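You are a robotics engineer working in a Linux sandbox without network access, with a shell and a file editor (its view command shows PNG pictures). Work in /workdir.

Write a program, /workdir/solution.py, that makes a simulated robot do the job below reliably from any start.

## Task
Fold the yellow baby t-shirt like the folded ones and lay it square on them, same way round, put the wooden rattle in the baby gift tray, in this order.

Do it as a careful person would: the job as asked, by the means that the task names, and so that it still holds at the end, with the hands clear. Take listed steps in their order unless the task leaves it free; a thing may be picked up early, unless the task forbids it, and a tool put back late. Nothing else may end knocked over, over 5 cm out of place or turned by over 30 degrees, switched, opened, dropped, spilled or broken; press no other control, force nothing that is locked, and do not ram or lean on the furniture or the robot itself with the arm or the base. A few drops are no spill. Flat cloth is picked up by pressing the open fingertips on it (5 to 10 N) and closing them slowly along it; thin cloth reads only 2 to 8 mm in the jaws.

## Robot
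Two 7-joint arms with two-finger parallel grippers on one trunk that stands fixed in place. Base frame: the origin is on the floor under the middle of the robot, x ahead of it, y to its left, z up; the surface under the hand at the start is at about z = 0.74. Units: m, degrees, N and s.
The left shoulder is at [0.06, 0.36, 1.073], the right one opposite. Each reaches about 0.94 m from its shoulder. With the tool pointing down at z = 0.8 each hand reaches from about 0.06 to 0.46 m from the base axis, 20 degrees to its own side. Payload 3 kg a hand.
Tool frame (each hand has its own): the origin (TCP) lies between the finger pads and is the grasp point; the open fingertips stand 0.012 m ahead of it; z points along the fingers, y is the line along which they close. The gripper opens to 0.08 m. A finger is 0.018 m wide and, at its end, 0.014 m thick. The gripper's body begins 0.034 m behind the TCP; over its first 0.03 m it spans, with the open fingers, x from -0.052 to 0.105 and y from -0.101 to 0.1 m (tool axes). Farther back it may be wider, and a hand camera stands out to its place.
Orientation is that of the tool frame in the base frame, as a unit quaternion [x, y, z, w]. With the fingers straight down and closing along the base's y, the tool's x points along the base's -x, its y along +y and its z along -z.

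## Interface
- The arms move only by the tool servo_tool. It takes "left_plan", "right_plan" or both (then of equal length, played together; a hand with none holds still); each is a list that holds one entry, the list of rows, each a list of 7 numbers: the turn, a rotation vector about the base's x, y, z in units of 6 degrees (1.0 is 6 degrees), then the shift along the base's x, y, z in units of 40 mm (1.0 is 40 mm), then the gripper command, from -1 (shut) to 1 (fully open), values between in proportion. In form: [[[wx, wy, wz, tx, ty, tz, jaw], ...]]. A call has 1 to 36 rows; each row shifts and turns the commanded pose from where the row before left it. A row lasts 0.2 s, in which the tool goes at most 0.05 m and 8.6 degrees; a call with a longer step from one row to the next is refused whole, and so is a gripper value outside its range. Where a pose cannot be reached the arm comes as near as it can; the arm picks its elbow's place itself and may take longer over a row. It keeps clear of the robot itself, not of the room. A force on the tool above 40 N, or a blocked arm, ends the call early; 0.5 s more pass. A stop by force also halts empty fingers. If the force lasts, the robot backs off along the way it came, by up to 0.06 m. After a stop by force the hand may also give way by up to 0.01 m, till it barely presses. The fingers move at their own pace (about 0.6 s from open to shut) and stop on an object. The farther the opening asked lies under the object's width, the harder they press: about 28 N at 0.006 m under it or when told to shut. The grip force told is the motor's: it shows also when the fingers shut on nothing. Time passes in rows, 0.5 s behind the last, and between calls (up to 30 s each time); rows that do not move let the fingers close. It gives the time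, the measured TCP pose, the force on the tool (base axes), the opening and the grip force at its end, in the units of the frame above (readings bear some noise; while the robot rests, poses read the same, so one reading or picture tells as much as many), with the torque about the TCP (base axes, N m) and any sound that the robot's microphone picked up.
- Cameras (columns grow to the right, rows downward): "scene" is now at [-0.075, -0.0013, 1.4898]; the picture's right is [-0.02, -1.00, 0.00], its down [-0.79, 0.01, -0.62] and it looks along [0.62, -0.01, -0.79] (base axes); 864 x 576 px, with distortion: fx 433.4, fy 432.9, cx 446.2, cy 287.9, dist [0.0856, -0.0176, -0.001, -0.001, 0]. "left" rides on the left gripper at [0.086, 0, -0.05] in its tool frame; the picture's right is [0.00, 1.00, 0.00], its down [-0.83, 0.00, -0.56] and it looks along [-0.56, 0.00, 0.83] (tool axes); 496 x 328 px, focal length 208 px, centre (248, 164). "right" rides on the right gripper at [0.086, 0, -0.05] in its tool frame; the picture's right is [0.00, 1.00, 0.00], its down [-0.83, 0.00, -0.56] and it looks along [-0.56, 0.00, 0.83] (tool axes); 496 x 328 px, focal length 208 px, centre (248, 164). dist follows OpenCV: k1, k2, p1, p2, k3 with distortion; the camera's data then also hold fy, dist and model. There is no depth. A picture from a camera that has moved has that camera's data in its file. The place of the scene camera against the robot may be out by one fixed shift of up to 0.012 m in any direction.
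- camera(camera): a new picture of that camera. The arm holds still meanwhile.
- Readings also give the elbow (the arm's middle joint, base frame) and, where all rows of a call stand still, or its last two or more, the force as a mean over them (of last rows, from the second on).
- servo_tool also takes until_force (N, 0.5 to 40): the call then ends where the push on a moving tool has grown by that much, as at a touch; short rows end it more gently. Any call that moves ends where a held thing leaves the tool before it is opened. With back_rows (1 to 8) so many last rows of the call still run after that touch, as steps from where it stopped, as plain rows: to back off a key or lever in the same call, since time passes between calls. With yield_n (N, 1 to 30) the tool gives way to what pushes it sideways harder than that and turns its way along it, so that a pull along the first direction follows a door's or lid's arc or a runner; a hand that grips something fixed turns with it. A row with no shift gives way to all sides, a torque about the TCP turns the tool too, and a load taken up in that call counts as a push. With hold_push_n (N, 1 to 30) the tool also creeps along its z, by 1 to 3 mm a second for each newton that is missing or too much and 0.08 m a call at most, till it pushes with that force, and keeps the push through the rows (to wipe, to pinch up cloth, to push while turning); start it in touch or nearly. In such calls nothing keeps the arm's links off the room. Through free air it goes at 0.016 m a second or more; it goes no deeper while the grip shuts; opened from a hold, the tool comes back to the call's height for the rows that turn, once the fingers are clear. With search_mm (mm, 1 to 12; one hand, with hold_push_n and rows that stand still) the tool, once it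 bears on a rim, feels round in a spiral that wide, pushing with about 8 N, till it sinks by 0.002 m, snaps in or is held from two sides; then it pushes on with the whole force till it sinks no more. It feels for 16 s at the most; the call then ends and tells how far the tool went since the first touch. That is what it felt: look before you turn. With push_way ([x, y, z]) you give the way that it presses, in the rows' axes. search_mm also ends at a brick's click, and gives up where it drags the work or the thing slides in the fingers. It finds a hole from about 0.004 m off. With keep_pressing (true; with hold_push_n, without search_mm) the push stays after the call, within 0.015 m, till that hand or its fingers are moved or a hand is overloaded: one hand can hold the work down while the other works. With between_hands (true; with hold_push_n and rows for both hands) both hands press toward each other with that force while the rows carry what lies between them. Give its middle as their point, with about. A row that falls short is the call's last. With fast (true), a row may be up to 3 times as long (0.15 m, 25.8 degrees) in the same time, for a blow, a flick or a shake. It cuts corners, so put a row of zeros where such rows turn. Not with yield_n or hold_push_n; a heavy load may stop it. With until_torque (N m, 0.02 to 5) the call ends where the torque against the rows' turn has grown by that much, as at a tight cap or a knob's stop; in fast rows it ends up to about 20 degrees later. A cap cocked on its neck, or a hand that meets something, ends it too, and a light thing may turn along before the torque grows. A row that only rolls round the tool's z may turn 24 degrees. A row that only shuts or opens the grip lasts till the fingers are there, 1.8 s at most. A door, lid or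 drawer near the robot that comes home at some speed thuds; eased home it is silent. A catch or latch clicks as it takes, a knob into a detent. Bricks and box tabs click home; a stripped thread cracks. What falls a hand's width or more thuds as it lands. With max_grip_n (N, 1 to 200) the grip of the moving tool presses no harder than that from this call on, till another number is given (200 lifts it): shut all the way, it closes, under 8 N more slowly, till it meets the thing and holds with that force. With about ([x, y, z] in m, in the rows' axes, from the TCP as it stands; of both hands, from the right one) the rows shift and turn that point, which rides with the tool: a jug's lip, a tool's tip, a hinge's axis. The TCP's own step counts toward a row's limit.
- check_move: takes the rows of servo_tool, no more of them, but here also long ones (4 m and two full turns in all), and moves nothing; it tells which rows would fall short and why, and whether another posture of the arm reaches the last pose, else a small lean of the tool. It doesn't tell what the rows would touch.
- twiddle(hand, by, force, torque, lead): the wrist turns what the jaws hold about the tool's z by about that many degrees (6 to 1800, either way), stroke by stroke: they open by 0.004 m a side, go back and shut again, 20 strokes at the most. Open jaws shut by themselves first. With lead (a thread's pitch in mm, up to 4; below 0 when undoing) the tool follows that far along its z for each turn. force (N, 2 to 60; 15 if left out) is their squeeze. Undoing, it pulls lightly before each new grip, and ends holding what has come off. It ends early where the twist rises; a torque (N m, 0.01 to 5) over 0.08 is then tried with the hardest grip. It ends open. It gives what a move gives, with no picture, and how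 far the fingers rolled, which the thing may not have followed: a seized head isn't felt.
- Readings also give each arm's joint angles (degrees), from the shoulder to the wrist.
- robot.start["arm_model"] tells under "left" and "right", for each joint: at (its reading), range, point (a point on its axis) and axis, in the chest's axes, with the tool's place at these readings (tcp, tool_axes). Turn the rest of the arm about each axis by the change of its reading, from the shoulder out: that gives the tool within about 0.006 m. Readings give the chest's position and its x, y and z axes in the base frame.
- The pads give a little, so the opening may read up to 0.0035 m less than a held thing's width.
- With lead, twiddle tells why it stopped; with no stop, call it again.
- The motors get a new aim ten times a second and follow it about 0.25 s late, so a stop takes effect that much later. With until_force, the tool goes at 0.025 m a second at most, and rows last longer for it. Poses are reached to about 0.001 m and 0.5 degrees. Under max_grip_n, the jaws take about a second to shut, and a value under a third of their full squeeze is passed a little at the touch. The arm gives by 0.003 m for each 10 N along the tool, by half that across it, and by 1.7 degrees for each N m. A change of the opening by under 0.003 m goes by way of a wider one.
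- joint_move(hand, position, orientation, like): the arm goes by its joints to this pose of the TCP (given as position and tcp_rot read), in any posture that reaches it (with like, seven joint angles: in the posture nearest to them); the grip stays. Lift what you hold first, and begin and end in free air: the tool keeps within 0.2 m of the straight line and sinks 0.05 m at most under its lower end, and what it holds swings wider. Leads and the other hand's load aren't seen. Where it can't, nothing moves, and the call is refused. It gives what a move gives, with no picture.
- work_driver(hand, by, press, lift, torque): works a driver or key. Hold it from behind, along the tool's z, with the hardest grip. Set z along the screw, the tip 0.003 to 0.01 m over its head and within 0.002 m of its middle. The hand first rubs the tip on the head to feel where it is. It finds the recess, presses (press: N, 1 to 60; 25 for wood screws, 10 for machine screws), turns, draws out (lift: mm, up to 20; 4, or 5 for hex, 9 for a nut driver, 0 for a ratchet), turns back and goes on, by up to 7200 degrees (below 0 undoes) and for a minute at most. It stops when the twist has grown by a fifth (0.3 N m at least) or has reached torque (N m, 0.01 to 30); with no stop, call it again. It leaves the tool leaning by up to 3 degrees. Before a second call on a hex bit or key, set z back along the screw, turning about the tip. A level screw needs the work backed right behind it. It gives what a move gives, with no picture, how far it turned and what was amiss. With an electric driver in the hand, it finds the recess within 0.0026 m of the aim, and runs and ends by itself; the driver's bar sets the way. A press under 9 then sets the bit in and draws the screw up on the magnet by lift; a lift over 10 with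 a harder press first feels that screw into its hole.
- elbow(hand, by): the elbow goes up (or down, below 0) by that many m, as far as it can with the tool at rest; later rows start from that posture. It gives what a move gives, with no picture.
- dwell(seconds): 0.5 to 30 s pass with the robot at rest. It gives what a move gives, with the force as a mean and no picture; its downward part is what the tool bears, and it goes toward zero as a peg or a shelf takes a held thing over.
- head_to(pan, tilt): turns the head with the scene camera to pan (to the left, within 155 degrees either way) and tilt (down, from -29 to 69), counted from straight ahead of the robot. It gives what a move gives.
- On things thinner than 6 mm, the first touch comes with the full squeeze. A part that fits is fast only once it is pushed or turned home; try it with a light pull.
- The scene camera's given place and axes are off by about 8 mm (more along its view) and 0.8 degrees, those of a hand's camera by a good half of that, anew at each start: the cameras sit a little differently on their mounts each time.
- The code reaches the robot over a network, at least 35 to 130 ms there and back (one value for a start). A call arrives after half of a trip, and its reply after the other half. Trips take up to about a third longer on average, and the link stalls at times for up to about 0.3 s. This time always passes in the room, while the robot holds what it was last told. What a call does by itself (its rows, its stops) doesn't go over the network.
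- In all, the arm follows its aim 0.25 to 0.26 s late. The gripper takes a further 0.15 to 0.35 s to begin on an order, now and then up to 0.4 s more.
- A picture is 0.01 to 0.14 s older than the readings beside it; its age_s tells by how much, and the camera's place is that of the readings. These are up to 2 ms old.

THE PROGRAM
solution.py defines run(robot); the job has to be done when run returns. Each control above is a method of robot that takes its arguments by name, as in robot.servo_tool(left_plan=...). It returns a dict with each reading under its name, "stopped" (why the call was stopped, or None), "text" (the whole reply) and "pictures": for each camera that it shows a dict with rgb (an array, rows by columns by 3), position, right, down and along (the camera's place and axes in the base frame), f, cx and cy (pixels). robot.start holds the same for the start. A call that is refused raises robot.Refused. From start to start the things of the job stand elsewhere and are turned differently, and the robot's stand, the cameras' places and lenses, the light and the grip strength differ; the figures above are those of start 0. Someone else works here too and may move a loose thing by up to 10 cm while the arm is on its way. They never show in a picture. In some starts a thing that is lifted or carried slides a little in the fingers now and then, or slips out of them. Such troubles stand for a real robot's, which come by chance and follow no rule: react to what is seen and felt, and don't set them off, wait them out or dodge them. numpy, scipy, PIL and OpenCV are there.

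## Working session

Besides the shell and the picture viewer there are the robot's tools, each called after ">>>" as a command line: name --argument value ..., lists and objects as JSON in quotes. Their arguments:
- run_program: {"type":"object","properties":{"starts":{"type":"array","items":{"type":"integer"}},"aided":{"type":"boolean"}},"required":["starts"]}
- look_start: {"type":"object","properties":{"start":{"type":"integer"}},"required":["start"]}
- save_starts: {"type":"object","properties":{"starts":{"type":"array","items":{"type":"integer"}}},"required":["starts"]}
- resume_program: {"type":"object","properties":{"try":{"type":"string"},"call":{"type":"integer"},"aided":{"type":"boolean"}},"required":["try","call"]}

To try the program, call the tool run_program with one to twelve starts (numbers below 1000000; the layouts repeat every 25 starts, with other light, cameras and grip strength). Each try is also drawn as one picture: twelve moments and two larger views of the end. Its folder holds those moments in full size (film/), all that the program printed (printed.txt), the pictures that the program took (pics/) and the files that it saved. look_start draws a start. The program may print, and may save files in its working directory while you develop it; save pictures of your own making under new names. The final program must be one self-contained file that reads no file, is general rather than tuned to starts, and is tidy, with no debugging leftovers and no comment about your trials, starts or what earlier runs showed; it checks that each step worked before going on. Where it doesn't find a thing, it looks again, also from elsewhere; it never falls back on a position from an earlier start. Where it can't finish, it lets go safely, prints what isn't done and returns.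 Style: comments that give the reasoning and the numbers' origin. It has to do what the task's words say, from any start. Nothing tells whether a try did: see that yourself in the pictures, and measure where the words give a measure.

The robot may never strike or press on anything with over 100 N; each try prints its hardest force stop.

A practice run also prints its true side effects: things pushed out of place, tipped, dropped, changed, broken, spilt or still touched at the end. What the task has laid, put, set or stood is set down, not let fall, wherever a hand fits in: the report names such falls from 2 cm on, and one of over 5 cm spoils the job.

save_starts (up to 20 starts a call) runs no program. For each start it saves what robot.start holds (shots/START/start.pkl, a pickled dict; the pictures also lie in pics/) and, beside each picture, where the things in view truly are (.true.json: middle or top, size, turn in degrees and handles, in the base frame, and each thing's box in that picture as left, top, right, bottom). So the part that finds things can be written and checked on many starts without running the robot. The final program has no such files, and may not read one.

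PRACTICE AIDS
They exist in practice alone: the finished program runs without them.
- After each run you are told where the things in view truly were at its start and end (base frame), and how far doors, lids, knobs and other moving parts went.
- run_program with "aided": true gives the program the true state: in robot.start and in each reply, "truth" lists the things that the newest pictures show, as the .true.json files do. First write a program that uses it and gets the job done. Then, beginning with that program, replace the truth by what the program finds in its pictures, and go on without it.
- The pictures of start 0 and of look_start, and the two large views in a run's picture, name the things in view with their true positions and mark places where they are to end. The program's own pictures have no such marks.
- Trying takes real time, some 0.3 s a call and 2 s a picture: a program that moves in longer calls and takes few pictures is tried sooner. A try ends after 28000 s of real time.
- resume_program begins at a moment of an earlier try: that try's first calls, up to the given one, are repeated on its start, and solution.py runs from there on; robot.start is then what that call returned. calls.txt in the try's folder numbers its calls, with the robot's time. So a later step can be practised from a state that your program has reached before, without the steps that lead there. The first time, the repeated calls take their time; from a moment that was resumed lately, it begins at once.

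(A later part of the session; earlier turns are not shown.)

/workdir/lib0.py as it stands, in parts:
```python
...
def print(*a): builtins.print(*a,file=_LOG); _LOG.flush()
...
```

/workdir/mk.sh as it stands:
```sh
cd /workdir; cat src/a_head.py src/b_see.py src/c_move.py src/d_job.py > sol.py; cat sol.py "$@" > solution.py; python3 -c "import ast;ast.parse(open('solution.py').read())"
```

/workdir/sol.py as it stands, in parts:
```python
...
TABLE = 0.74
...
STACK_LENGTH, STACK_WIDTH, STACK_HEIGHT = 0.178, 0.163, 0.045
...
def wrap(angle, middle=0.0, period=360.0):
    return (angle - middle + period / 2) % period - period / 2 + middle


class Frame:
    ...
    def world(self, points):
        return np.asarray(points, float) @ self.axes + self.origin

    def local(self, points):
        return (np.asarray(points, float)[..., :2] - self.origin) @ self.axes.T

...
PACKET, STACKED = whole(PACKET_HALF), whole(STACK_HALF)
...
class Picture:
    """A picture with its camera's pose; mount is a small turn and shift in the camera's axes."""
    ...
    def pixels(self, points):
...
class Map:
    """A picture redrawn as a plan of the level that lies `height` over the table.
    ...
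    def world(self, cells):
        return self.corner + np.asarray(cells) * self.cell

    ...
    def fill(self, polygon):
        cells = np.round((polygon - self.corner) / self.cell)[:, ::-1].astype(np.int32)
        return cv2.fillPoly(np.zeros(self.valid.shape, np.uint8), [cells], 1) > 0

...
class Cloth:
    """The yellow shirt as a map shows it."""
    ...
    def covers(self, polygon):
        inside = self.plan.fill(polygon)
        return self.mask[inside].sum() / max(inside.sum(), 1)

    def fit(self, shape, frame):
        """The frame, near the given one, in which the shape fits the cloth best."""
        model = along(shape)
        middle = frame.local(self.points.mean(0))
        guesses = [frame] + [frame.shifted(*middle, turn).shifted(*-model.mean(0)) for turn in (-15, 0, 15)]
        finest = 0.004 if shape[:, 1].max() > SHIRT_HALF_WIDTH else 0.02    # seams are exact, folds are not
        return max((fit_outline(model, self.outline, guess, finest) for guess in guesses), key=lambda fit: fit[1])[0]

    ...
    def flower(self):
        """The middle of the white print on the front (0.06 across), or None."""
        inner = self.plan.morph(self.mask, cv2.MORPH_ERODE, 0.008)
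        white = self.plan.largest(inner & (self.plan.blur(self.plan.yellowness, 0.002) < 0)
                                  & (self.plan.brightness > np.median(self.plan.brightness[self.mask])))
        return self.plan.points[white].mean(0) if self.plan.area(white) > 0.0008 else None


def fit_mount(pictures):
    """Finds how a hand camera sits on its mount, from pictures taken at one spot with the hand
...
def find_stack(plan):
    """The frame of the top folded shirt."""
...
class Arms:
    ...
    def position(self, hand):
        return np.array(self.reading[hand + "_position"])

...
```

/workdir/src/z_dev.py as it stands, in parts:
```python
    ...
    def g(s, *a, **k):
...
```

>>> run_program --starts '[405,30,305,430,455,480]' --aided true

```text
start 405: the program ran to its end; ended at 297 s after 149 calls; force stops 0; side effects: none; picture: runs/052_start405/film.png
truly, at the start (base frame, m): yellow baby t-shirt middle [0.516, -0.098, 0.762], its own corners (two of the hem, then the upper outer ends) [[0.433, -0.159, 0.742], [0.488, -0.156, 0.76], [0.585, -0.201, 0.743], [0.505, 0.001, 0.755]], the middle of its top edge [0.591, -0.152, 0.749], 26% lying open; wooden rattle middle [0.8, 0.051, 0.76], turned 61.0 degrees; tray top [0.47, 0.104, 0.745], turned -70.0 degrees; folded baby t-shirt middle [0.522, 0.121, 0.775], turned -69.0 degrees; short lavender rose middle [0.524, 0.362, 0.754], turned 0.0 degrees; folded baby t-shirt middle [0.522, 0.127, 0.755], turned -70.0 degrees; long lavender rose middle [0.646, 0.318, 0.754], turned 180.0 degrees; baby gift tray middle [0.47, 0.104, 0.751], turned -70.0 degrees; short lavender rose middle [0.524, 0.452, 0.754], turned 0.0 degrees; long lavender rose middle [0.646, 0.407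, 0.754], turned 180.0 degrees; short lavender rose middle [0.524, 0.512, 0.754], turned 0.0 degrees; handle peg middle [0.515, -0.581, 0.771], turned -90.0 degrees; short lavender rose middle [0.524, 0.572, 0.754], turned 0.0 degrees; peg block middle [0.515, -0.605, 0.757], turned -90.0 degrees; handle peg middle [0.515, -0.629, 0.771], turned -90.0 degrees
truly, at the end (base frame, m): yellow baby t-shirt middle [0.511, 0.13, 0.8], its own corners (two of the hem, then the upper outer ends) [[0.562, 0.185, 0.8], [0.581, 0.093, 0.804], [0.52, 0.174, 0.804], [0.561, 0.114, 0.8]], the middle of its top edge [0.6, 0.161, 0.786], 27% lying open; wooden rattle middle [0.349, 0.067, 0.765], turned 111.0 degrees; tray top [0.47, 0.104, 0.745], turned -70.0 degrees; handle peg middle [0.515, -0.581, 0.771], turned -90.0 degrees; eight-sided vase middle [0.5, 0.69, 0.84], turned -67.0 degrees; handle peg middle [0.515, -0.629, 0.771], turned -90.0 degrees; long lavender rose middle [0.646, 0.407, 0.754], turned 180.0 degrees; peg block middle [0.515, -0.605, 0.757], turned -90.0 degrees; short lavender rose middle [0.524, 0.512, 0.754], turned 0.0 degrees; short lavender rose middle [0.524, 0.452, 0.754], turned 0.0 degrees; short lavender rose middle [0.524, 0.572, 0.754], turned 0.0 degrees; short divider middle [0.625, -0.605, 0.768], turned 0.0 degrees; long lavender rose middle [0.646, 0.318, 0.754], turned 180.0 degrees; stem grid middle [0.342, 0.69, 0.774], turned -67.0 degrees; short lavender rose middle [0.524, 0.362, 0.754], turned 0.0 degrees; long divider middle [0.7, -0.569, 0.768], turned 0.0 degrees

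start 30: the program ran to its end; ended at 276 s after 135 calls; force stops 0; side effects: none; picture: runs/052_start30/film.png
truly, at the start (base frame, m): yellow baby t-shirt middle [0.516, -0.098, 0.762], its own corners (two of the hem, then the upper outer ends) [[0.433, -0.16, 0.742], [0.488, -0.157, 0.76], [0.585, -0.201, 0.743], [0.505, 0.001, 0.755]], the middle of its top edge [0.591, -0.153, 0.749], 26% lying open; wooden rattle middle [0.8, 0.051, 0.76], turned 61.0 degrees; tray top [0.47, 0.103, 0.745], turned -70.0 degrees; folded baby t-shirt middle [0.522, 0.121, 0.775], turned -69.0 degrees; folded baby t-shirt middle [0.522, 0.127, 0.755], turned -70.0 degrees; long lavender rose middle [0.646, 0.318, 0.754], turned 180.0 degrees; baby gift tray middle [0.47, 0.103, 0.751], turned -70.0 degrees; long lavender rose middle [0.646, 0.407, 0.754], turned 180.0 degrees; handle peg middle [0.515, -0.581, 0.771], turned -90.0 degrees; short lavender rose middle [0.524, 0.362, 0.754], turned 0.0 degrees; long divider middle [0.7, -0.569, 0.768], turned 0.0 degrees; peg block middle [0.515, -0.605, 0.757], turned -90.0 degrees; short divider middle [0.625, -0.605, 0.768], turned 0.0 degrees; handle peg middle [0.515, -0.629, 0.771], turned -90.0 degrees; short lavender rose middle [0.524, 0.452, 0.754], turned 0.0 degrees
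truly, at the end (base frame, m): yellow baby t-shirt middle [0.51, 0.123, 0.798], its own corners (two of the hem, then the upper outer ends) [[0.554, 0.182, 0.805], [0.602, 0.118, 0.791], [0.516, 0.178, 0.81], [0.555, 0.127, 0.791]], the middle of its top edge [0.591, 0.153, 0.795], 28% lying open; wooden rattle middle [0.349, 0.068, 0.765], turned 112.0 degrees; tray top [0.47, 0.103, 0.745], turned -70.0 degrees; handle peg middle [0.515, -0.581, 0.771], turned -90.0 degrees; eight-sided vase middle [0.5, 0.69, 0.84], turned -68.0 degrees; handle peg middle [0.515, -0.629, 0.771], turned -90.0 degrees; long lavender rose middle [0.646, 0.407, 0.754], turned 180.0 degrees; peg block middle [0.515, -0.605, 0.757], turned -90.0 degrees; short lavender rose middle [0.525, 0.512, 0.754], turned 0.0 degrees; short lavender rose middle [0.524, 0.452, 0.754], turned 0.0 degrees; short lavender rose middle [0.525, 0.572, 0.754], turned 0.0 degrees; long lavender rose middle [0.646, 0.318, 0.754], turned 180.0 degrees; short divider middle [0.625, -0.605, 0.768], turned 0.0 degrees; stem grid middle [0.342, 0.69, 0.774], turned -68.0 degrees; short lavender rose middle [0.524, 0.362, 0.754], turned 0.0 degrees; long divider middle [0.7, -0.569, 0.768], turned 0.0 degrees

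start 305: the program ran to its end; ended at 313 s after 146 calls; force stops 0; side effects: none; picture: runs/052_start305/film.png
truly, at the start (base frame, m): yellow baby t-shirt middle [0.516, -0.098, 0.762], its own corners (two of the hem, then the upper outer ends) [[0.433, -0.16, 0.742], [0.488, -0.157, 0.76], [0.585, -0.201, 0.743], [0.505, 0.001, 0.755]], the middle of its top edge [0.591, -0.153, 0.749], 26% lying open; wooden rattle middle [0.8, 0.051, 0.76], turned 61.0 degrees; tray top [0.47, 0.103, 0.745], turned -70.0 degrees; folded baby t-shirt middle [0.522, 0.121, 0.775], turned -69.0 degrees; short lavender rose middle [0.524, 0.362, 0.754], turned 0.0 degrees; long lavender rose middle [0.646, 0.318, 0.754], turned 180.0 degrees; folded baby t-shirt middle [0.522, 0.127, 0.755], turned -70.0 degrees; long lavender rose middle [0.646, 0.407, 0.754], turned 180.0 degrees; baby gift tray middle [0.47, 0.103, 0.751], turned -70.0 degrees; short lavender rose middle [0.524, 0.452, 0.754], turned 0.0 degrees; handle peg middle [0.515, -0.581, 0.771], turned -90.0 degrees; short lavender rose middle [0.525, 0.512, 0.754], turned 0.0 degrees; peg block middle [0.515, -0.605, 0.757], turned -90.0 degrees; handle peg middle [0.515, -0.629, 0.771], turned -90.0 degrees; short divider middle [0.625, -0.605, 0.768], turned 0.0 degrees
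truly, at the end (base frame, m): yellow baby t-shirt middle [0.515, 0.122, 0.801], its own corners (two of the hem, then the upper outer ends) [[0.569, 0.189, 0.8], [0.58, 0.097, 0.802], [0.506, 0.172, 0.807], [0.568, 0.099, 0.807]], the middle of its top edge [0.596, 0.143, 0.787], 26% lying open; wooden rattle middle [0.349, 0.071, 0.765], turned 111.0 degrees; tray top [0.47, 0.103, 0.745], turned -70.0 degrees; handle peg middle [0.515, -0.581, 0.771], turned -90.0 degrees; eight-sided vase middle [0.5, 0.69, 0.84], turned -68.0 degrees; handle peg middle [0.515, -0.629, 0.771], turned -90.0 degrees; long lavender rose middle [0.646, 0.407, 0.754], turned 180.0 degrees; peg block middle [0.515, -0.605, 0.757], turned -90.0 degrees; short lavender rose middle [0.525, 0.512, 0.754], turned 0.0 degrees; short lavender rose middle [0.524, 0.452, 0.754], turned 0.0 degrees; short lavender rose middle [0.525, 0.572, 0.754], turned 0.0 degrees; short divider middle [0.625, -0.605, 0.768], turned 0.0 degrees; long lavender rose middle [0.646, 0.318, 0.754], turned 180.0 degrees; stem grid middle [0.342, 0.69, 0.774], turned -68.0 degrees; short lavender rose middle [0.524, 0.362, 0.754], turned 0.0 degrees; long divider middle [0.7, -0.569, 0.768], turned 0.0 degrees

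start 430: the program ran to its end; ended at 297 s after 149 calls; force stops 0; side effects: none; picture: runs/052_start430/film.png
truly, at the start (base frame, m): yellow baby t-shirt middle [0.516, -0.098, 0.762], its own corners (two of the hem, then the upper outer ends) [[0.433, -0.16, 0.742], [0.488, -0.157, 0.76], [0.585, -0.201, 0.743], [0.505, 0.001, 0.755]], the middle of its top edge [0.591, -0.153, 0.749], 26% lying open; wooden rattle middle [0.8, 0.051, 0.76], turned 61.0 degrees; tray top [0.47, 0.103, 0.745], turned -70.0 degrees; folded baby t-shirt middle [0.522, 0.121, 0.775], turned -69.0 degrees; folded baby t-shirt middle [0.522, 0.127, 0.755], turned -70.0 degrees; baby gift tray middle [0.47, 0.103, 0.751], turned -70.0 degrees; long lavender rose middle [0.646, 0.318, 0.754], turned 180.0 degrees; short lavender rose middle [0.524, 0.362, 0.754], turned 0.0 degrees; long lavender rose middle [0.646, 0.407, 0.754], turned 180.0 degrees; short lavender rose middle [0.524, 0.452, 0.754], turned 0.0 degrees; handle peg middle [0.515, -0.581, 0.771], turned -90.0 degrees; short lavender rose middle [0.525, 0.512, 0.754], turned 0.0 degrees
truly, at the end (base frame, m): yellow baby t-shirt middle [0.512, 0.117, 0.801], its own corners (two of the hem, then the upper outer ends) [[0.555, 0.185, 0.789], [0.584, 0.104, 0.791], [0.518, 0.166, 0.808], [0.559, 0.085, 0.808]], the middle of its top edge [0.601, 0.139, 0.787], 26% lying open; wooden rattle middle [0.347, 0.069, 0.765], turned 111.0 degrees; tray top [0.47, 0.103, 0.745], turned -70.0 degrees; handle peg middle [0.515, -0.581, 0.771], turned -90.0 degrees; eight-sided vase middle [0.5, 0.69, 0.84], turned -68.0 degrees; handle peg middle [0.515, -0.629, 0.771], turned -90.0 degrees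; long lavender rose middle [0.646, 0.407, 0.754], turned 180.0 degrees; peg block middle [0.515, -0.605, 0.757], turned -90.0 degrees; short lavender rose middle [0.525, 0.512, 0.754], turned 0.0 degrees; short lavender rose middle [0.524, 0.452, 0.754], turned 0.0 degrees; short lavender rose middle [0.525, 0.572, 0.754], turned 0.0 degrees; long lavender rose middle [0.646, 0.318, 0.754], turned 180.0 degrees; short divider middle [0.625, -0.605, 0.768], turned 0.0 degrees; stem grid middle [0.342, 0.69, 0.774], turned -68.0 degrees; short lavender rose middle [0.524, 0.362, 0.754], turned 0.0 degrees; long divider middle [0.7, -0.569, 0.768], turned 0.0 degrees

start 455: the program ran to its end; ended at 294 s after 141 calls; force stops 0; side effects: none; picture: runs/052_start455/film.png
truly, at the start (base frame, m): yellow baby t-shirt middle [0.516, -0.098, 0.762], its own corners (two of the hem, then the upper outer ends) [[0.433, -0.16, 0.742], [0.488, -0.157, 0.76], [0.585, -0.201, 0.743], [0.505, 0.001, 0.755]], the middle of its top edge [0.591, -0.153, 0.749], 26% lying open; wooden rattle middle [0.8, 0.051, 0.76], turned 61.0 degrees; tray top [0.47, 0.103, 0.745], turned -70.0 degrees; folded baby t-shirt middle [0.522, 0.121, 0.775], turned -69.0 degrees; folded baby t-shirt middle [0.522, 0.127, 0.755], turned -70.0 degrees; long lavender rose middle [0.646, 0.318, 0.754], turned 180.0 degrees; baby gift tray middle [0.47, 0.103, 0.751], turned -70.0 degrees; short lavender rose middle [0.524, 0.362, 0.754], turned 0.0 degrees; long lavender rose middle [0.646, 0.407, 0.754], turned 180.0 degrees; short lavender rose middle [0.524, 0.452, 0.754], turned 0.0 degrees; handle peg middle [0.515, -0.581, 0.771], turned -90.0 degrees; long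 divider middle [0.7, -0.569, 0.768], turned 0.0 degrees; short divider middle [0.625, -0.605, 0.768], turned 0.0 degrees; peg block middle [0.515, -0.605, 0.757], turned -90.0 degrees
truly, at the end (base frame, m): yellow baby t-shirt middle [0.514, 0.12, 0.799], its own corners (two of the hem, then the upper outer ends) [[0.578, 0.179, 0.792], [0.593, 0.106, 0.794], [0.521, 0.173, 0.803], [0.558, 0.097, 0.798]], the middle of its top edge [0.6, 0.138, 0.792], 26% lying open; wooden rattle middle [0.346, 0.069, 0.765], turned 111.0 degrees; tray top [0.47, 0.103, 0.745], turned -70.0 degrees; handle peg middle [0.515, -0.581, 0.771], turned -90.0 degrees; eight-sided vase middle [0.5, 0.69, 0.84], turned -68.0 degrees; handle peg middle [0.515, -0.629, 0.771], turned -90.0 degrees; long lavender rose middle [0.646, 0.407, 0.754], turned 180.0 degrees; peg block middle [0.515, -0.605, 0.757], turned -90.0 degrees; short lavender rose middle [0.525, 0.512, 0.754], turned 0.0 degrees; short lavender rose middle [0.524, 0.452, 0.754], turned 0.0 degrees; short lavender rose middle [0.525, 0.572, 0.754], turned 0.0 degrees; short divider middle [0.625, -0.605, 0.768], turned 0.0 degrees; long lavender rose middle [0.646, 0.318, 0.754], turned 180.0 degrees; stem grid middle [0.342, 0.69, 0.774], turned -68.0 degrees; short lavender rose middle [0.524, 0.362, 0.754], turned 0.0 degrees; long divider middle [0.7, -0.569, 0.768], turned 0.0 degrees

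start 480: the program ran to its end; ended at 303 s after 141 calls; force stops 0; side effects: none; picture: runs/052_start480/film.png
truly, at the start (base frame, m): yellow baby t-shirt middle [0.516, -0.098, 0.762], its own corners (two of the hem, then the upper outer ends) [[0.433, -0.16, 0.742], [0.488, -0.157, 0.76], [0.585, -0.201, 0.743], [0.505, 0.001, 0.755]], the middle of its top edge [0.591, -0.153, 0.749], 26% lying open; wooden rattle middle [0.8, 0.051, 0.76], turned 61.0 degrees; tray top [0.47, 0.103, 0.745], turned -70.0 degrees; folded baby t-shirt middle [0.522, 0.121, 0.775], turned -69.0 degrees; folded baby t-shirt middle [0.522, 0.127, 0.755], turned -70.0 degrees; short lavender rose middle [0.524, 0.362, 0.754], turned 0.0 degrees; long lavender rose middle [0.646, 0.318, 0.754], turned 180.0 degrees; baby gift tray middle [0.47, 0.103, 0.751], turned -70.0 degrees; long lavender rose middle [0.646, 0.407, 0.754], turned 180.0 degrees; short lavender rose middle [0.524, 0.452, 0.754], turned 0.0 degrees; short lavender rose middle [0.525, 0.512, 0.754], turned 0.0 degrees; handle peg middle [0.515, -0.581, 0.771], turned -90.0 degrees
truly, at the end (base frame, m): yellow baby t-shirt middle [0.518, 0.121, 0.799], its own corners (two of the hem, then the upper outer ends) [[0.588, 0.183, 0.792], [0.603, 0.093, 0.787], [0.527, 0.17, 0.805], [0.559, 0.08, 0.799]], the middle of its top edge [0.605, 0.14, 0.788], 26% lying open; wooden rattle middle [0.352, 0.066, 0.765], turned 111.0 degrees; tray top [0.47, 0.103, 0.745], turned -70.0 degrees; handle peg middle [0.515, -0.581, 0.771], turned -90.0 degrees; eight-sided vase middle [0.5, 0.69, 0.84], turned -68.0 degrees; handle peg middle [0.515, -0.629, 0.771], turned -90.0 degrees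; long lavender rose middle [0.646, 0.407, 0.754], turned 180.0 degrees; peg block middle [0.515, -0.605, 0.757], turned -90.0 degrees; short lavender rose middle [0.525, 0.512, 0.754], turned 0.0 degrees; short lavender rose middle [0.524, 0.452, 0.754], turned 0.0 degrees; short lavender rose middle [0.525, 0.572, 0.754], turned 0.0 degrees; long lavender rose middle [0.646, 0.318, 0.754], turned 180.0 degrees; short divider middle [0.625, -0.605, 0.768], turned 0.0 degrees; stem grid middle [0.342, 0.69, 0.774], turned -68.0 degrees; short lavender rose middle [0.524, 0.362, 0.754], turned 0.0 degrees; long divider middle [0.7, -0.569, 0.768], turned 0.0 degrees
```

```bash
cd /workdir && grep -H "TROUBLE\|Error" runs/052_*/log.txt; for d in runs/052_*; do echo $d $(grep pinched $d/log.txt | sed 's/pinched//; s/(.[lr]., 0\.[0-9]*, //g; s/, [0-9.]*)//g' | tr '\n' '|'); done; cat t25.py; python3 t25.py 052; cat m2.py
```

```text
runs/052_start30 34 0.0024 0.0046| 50 0.0051 0.0031| 64 0.0043| 75 0.0021| 88 0.0054 0.0067| 110 0.0091 0.0073|
runs/052_start305 34 0.0035 0.0042| 50 0.0037 0.0036| 64 0.0052| 75 0.0041| 85 0.0062| 98 0.0051 0.0053| 120 0.005 0.0064|
runs/052_start405 34 0.0032 0.0039| 50 0.0039 0.0026| 69 0.0044| 80 0.004| 93 0.0026 0.0045| 123 0.0075 0.0067|
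runs/052_start430 34 0.0033 0.0044| 50 0.0059 0.003| 70 0.0043| 81 0.0053| 94 0.005 0.0032| 123 0.0065 0.0066|
runs/052_start455 34 0.0038 0.004| 50 0.0052 0.0026| 69 0.0039| 80 0.0037| 94 0.0042 0.0052| 116 0.0063 0.0078|
runs/052_start480 34 0.0033 0.004| 50 0.0047 0.006| 69 0.0046| 80 0.0039| 93 0.003 0.0049| 116 0.0065 0.0064|
from rep import *
import sol,inspect
src=inspect.getsource(sol.find_rattle).replace("if score < 0.15:","if False:").replace("    return frame\n","    return frame,score,(contrasts(frame) if frame else 0)\n")
exec(src)
from multiprocessing import Pool
def one(d):
    D=loadrun(d); st=Frame(*D['job']['stack']); t=Frame(*D['job']['tray']); o=[]
    for p in D['pics']:
        if p['cam']=='left' and p['tag'].endswith('see_stack') and 'carry' in p['tag'] and d.endswith('049_start30'): st=find_stack(Map(p['P'],0.04,st.origin,0.3))
        if p['cam']=='left' and p['tag']=='carry':
            c=Cloth(Map(p['P'],STACK_HEIGHT+0.013,st.origin,0.3)); g=c.fit(STACKED,st)
            out=[(ndimage.distance_transform_edt(~c.plan.fill(f.world(STACKED)))*c.mask).max() for f in (st,g)]
            loc=st.local(c.points); fl=c.flower()
            o.append('%d out %.0f/%.0f d%s a%.0f size %s fl %s'%(p['n'],*out,np.round(st.local(g.origin)*1000).astype(int),wrap(g.angle-st.angle),np.round(np.ptp(loc,axis=0)*1e3).astype(int),None if fl is None else np.round(st.local(fl)*1e3).astype(int)))
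        if p['cam']=='left' and p['tag']=='rattle' and p['P'].position[2]>1.08:
            o.append('R %s'%np.round(find_rattle(Map(p['P'],0.025,t.origin,0.3))[2],2))
    return d[5:]+' '+' | '.join(o)
if __name__=='__main__':
    with Pool(4) as P:
        for l in P.map(one,[d for r in sys.argv[1:] for d in dirs(r)]): print(l)
052_start30 120 out 18/11 d[-3  7] a7 size [184 173] fl [-36   3] | R [0.45 0.34]
052_start305 130 out 16/13 d[2 4] a-1 size [176 172] fl [-31   4] | R [0.42 0.34]
052_start405 134 out 18/10 d[ 1 12] a4 size [187 166] fl [-27   9] | R [0.45 0.35]
052_start430 134 out 6/5 d[-1 -3] a3 size [178 160] fl [-31  -5] | R [0.49 0.39]
052_start455 126 out 11/12 d[0 2] a2 size [181 158] fl [-34  -4] | R [0.46 0.36]
052_start480 126 out 14/6 d[ 5 -1] a-3 size [183 162] fl [-29   5] | R [0.43 0.33]
# one column per start, strip pictures in the bench frame
from rep import *
def view(P,f,u0,u1,v,h,s):
    U,V=np.meshgrid(np.arange(u1,u0,-1/s),np.arange(v,-v,-1/s),indexing='ij'); W=f.world(np.dstack([U,V]))
    x,y=P.pixels(np.dstack([W,U*0+TABLE+h])); im=cv2.remap(P.data['rgb'],x.astype('f'),y.astype('f'),cv2.INTER_CUBIC)[:,:,::-1]
    return np.clip(im*(215/np.percentile(im[...,2],95)),0,255).astype(np.uint8)
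if __name__=='__main__':
  cols=[]; s=int(sys.argv[2]) if len(sys.argv)>2 else 380
  for d in dirs(sys.argv[1]):
    if len(sys.argv)>3 and d.split('start')[1] not in sys.argv[3].split(','): continue
    D=loadrun(d); b=Frame(*D['job']['bench']); st=Frame(*D['job']['stack']); ims=[]
    for p in D['pics']:
        if p['cam']=='scene' or re.search('survey|open_up|see_stack|rattle|pinch|turn_in',p['tag']) or p['n']<45: continue
        if p['cam']=='left': im=view(p['P'],st,-0.13,0.14,0.215,0.055,s)
        else: im=view(p['P'],b,-0.04,0.22 if 'carry' in p['tag'] or 'packet' in p['tag'] else 0.37,0.215,0.008,s)
        cv2.putText(im,'%s #%d'%(d.split('start')[1],p['n']),(2,12),0,0.4,(255,255,255),1); ims.append(im)
    if ims: cols.append(np.vstack(ims))
  H=max(len(c) for c in cols); cv2.imwrite('v/c.jpg',np.hstack([np.pad(c,((0,H-len(c)),(0,1),(0,0))) for c in cols]))
```

```bash
cd /workdir && bash mk.sh && cat runs/050_start405/pics/171_left.json | head -c 600; cat > m7.py <<'EOF'
# end states of clean runs: last left picture, with the stack's outline as seen before it was covered
import sys,glob,json,cv2,numpy as np
from sol import *
from multiprocessing import Pool
def load(f):
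    d=json.load(open(f[:-3]+'json')); d['rgb']=cv2.imread(f)[...,::-1].copy(); return d
def one(d):
    fs=sorted(glob.glob(d+'/pics/*_left.png'))[1:]
    mount=fit_mount([load(f) for f in fs[:4]]); st=None; last=None
    for f in fs[4:]:
        P=Picture(load(f),mount)
        if P.position[2]<1.08: continue
        try: st=find_stack(Map(P,0.04,P.position[:2],0.3))
        except Trouble:
            if last is None or st is not lst: last,lst=P,st
    c=Cloth(Map(last,STACK_HEIGHT+0.013,st.origin,0.3)); g=c.fit(STACKED,st)
    out=(ndimage.distance_transform_edt(~c.plan.fill(st.world(STACKED)))*c.mask).max()
    loc=st.local(c.points); fl=c.flower()
    txt='%s out %.0f d%s a%.0f size %s cover %.2f flower %s'%(d[5:],out,np.round(st.local(g.origin)*1000).astype(int),wrap(g.angle-st.angle),np.round(np.ptp(loc,axis=0)*1e3).astype(int),c.covers(st.world(STACKED)),None if fl is None else np.round(st.local(fl)*1e3).astype(int))
    s=1100;U,V=np.meshgrid(np.arange(.13,-.25,-1/s),np.arange(.135,-.135,-1/s),indexing='ij'); W=st.world(np.dstack([U,V]))
    x,y=P.pixels(np.dstack([W,U*0+TABLE+0.055])); im=cv2.remap(P.data['rgb'],x.astype('f'),y.astype('f'),cv2.INTER_CUBIC)[:,:,::-1]
    im=np.clip(im*(215/np.percentile(im[...,2],95)),0,255).astype(np.uint8)
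    cv2.polylines(im,[np.int32(((.13,.135)-STACKED)*s)[:,::-1].copy()],1,(255,80,0)); cv2.putText(im,d.split('start')[1],(2,16),0,0.55,(255,255,255),2)
    return txt,im
if __name__=='__main__':
    ds=[d for r in sys.argv[1:] for d in sorted(glob.glob('runs/%s_*'%r),key=lambda d:int(d.split('start')[1]))]
    with Pool(4) as p: R=p.map(one,ds)
    for t,_ in R: print(t)
    ims=[i for _,i in R]; n=6 if len(ims)>10 else 5; ims+=[ims[0]*0]*(-len(ims)%n)
    cv2.imwrite('v/c.jpg',np.vstack([np.hstack(ims[k:k+n]) for k in range(0,len(ims),n)]))
EOF
python3 m7.py 050 052
```

```text
{"position": [0.4541, 0.0818, 1.1408], "right": [0.0037, 1.0, 0.0006], "down": [1.0, -0.0037, 0.0014], "along": [0.0014, 0.0006, -1.0], "f": 208.0, "cx": 248.0, "cy": 164.0, "age_s": 0.03}050_start400 out 21 d[ 3 -2] a-3 size [188 183] cover 0.99 flower [-24  -3]
050_start401 out 17 d[-1  5] a6 size [178 172] cover 0.94 flower [-32  -2]
050_start402 out 12 d[ 1 -2] a-2 size [179 164] cover 0.98 flower [-31  -8]
050_start403 out 9 d[0 0] a-2 size [183 153] cover 0.94 flower [-30   3]
050_start405 out 22 d[ 5 -5] a-2 size [182 181] cover 0.96 flower [-23  -5]
050_start406 out 17 d[0 4] a4 size [178 173] cover 0.99 flower [-32   0]
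050_start407 out 15 d[5 2] a0 size [183 181] cover 0.97 flower [-31   2]
050_start408 out 10 d[ 1 -2] a-0 size [175 171] cover 0.98 flower [-31  -8]
050_start410 out 21 d[12 -1] a3 size [183 183] cover 0.94 flower [-17  -4]
050_start411 out 18 d[3 7] a5 size [185 180] cover 0.97 flower [-29   5]
050_start412 out 15 d[ 1 -2] a-4 size [180 179] cover 0.99 flower [-30   3]
050_start414 out 15 d[3 5] a4 size [173 175] cover 0.96 flower [-31   7]
052_start30 out 18 d[-3  7] a7 size [184 174] cover 0.95 flower [-36   3]
052_start305 out 16 d[1 4] a-1 size [176 172] cover 0.96 flower [-31   4]
052_start405 out 18 d[ 1 12] a4 size [187 166] cover 0.93 flower [-27   9]
052_start430 out 7 d[-1 -3] a3 size [178 160] cover 0.95 flower [-30  -5]
052_start455 out 11 d[0 2] a2 size [181 158] cover 0.97 flower [-34  -4]
052_start480 out 14 d[ 6 -1] a-3 size [183 162] cover 0.93 flower [-28   5]
```

View /workdir/v/c.jpg

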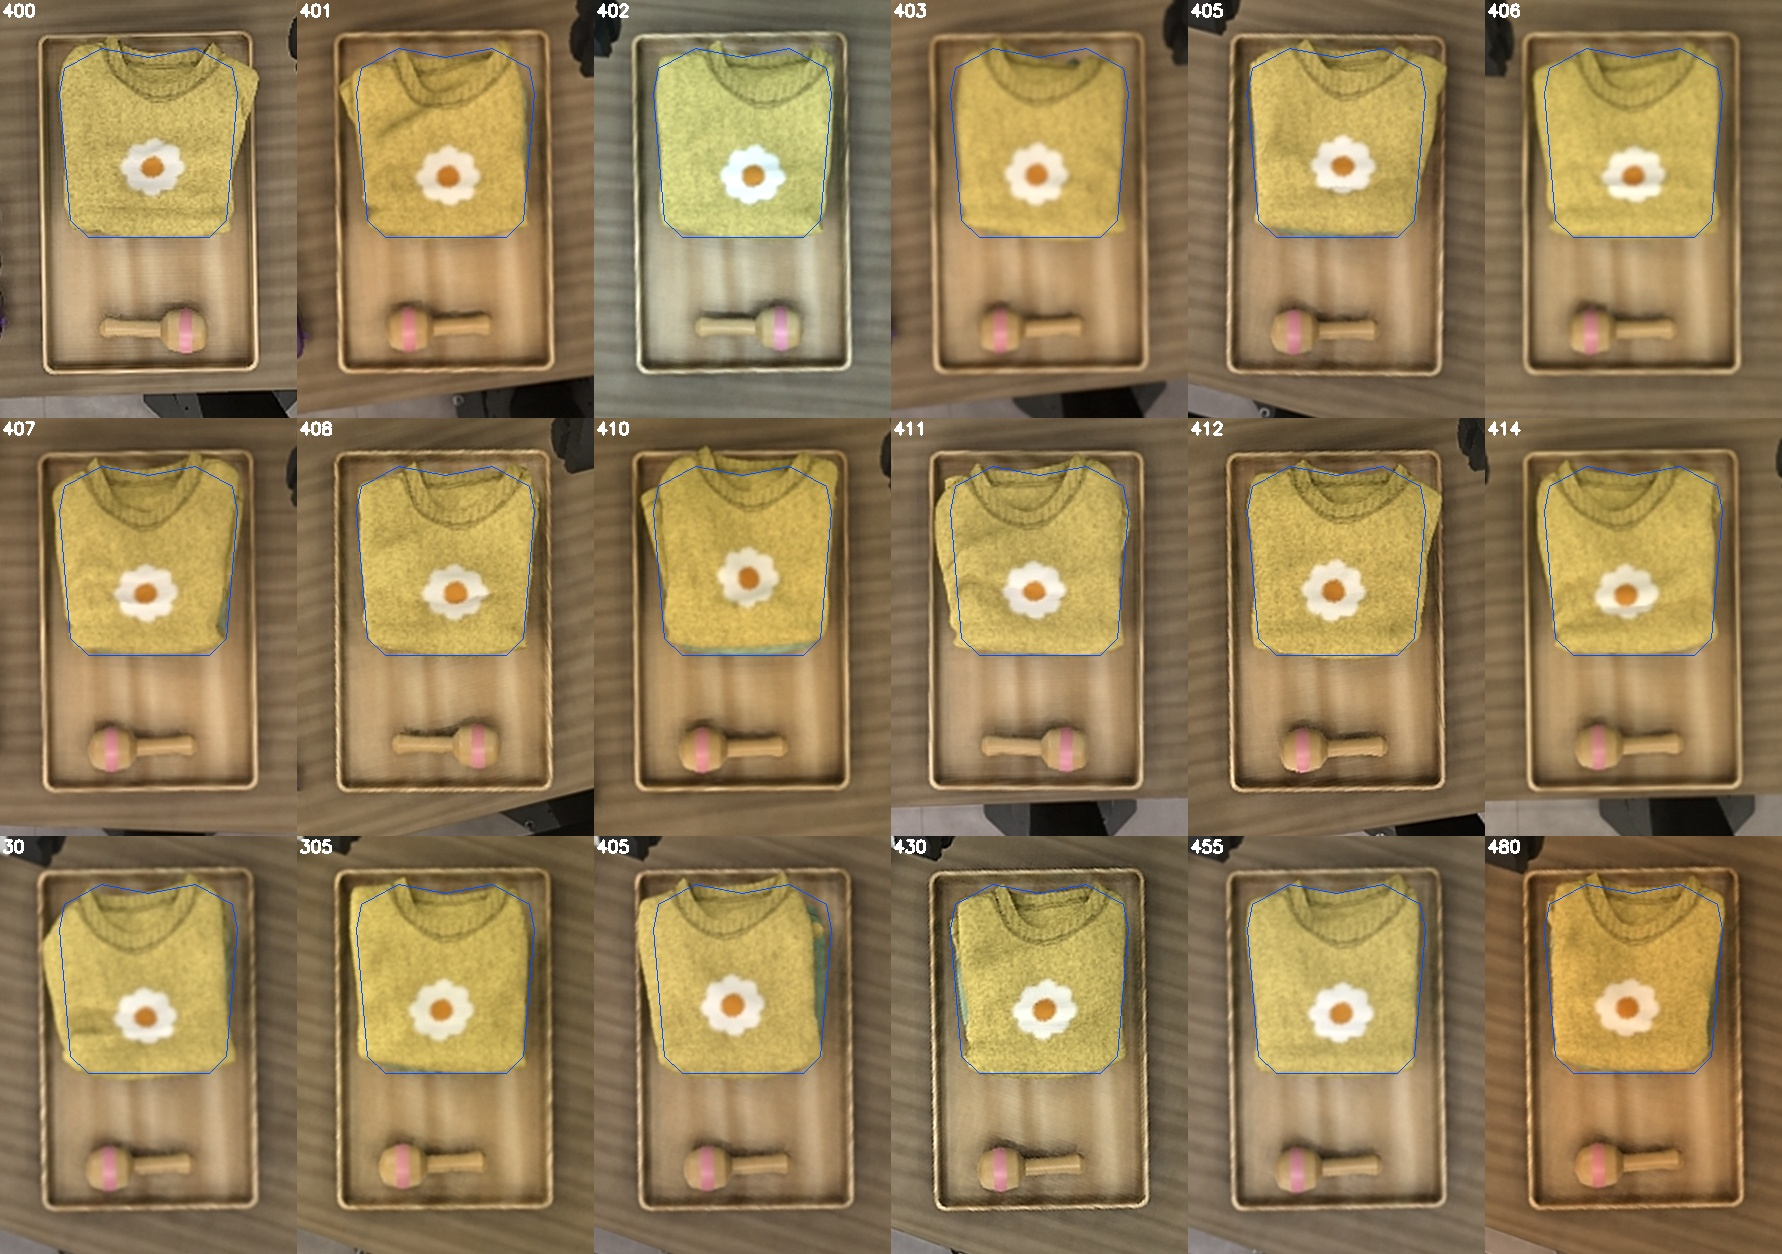

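```bash
cd /workdir && cmp sol.py solution.py && cp -r src old/src_052 && grep -n "open(\|print(\|pickle\|log(" solution.py
```

```text
213:        red, green, blue = np.moveaxis(np.log((rgb + 4) / (wood + 4)), -1, 0)
1232:            print(f"Not done: {undone} ({reason}).")
```

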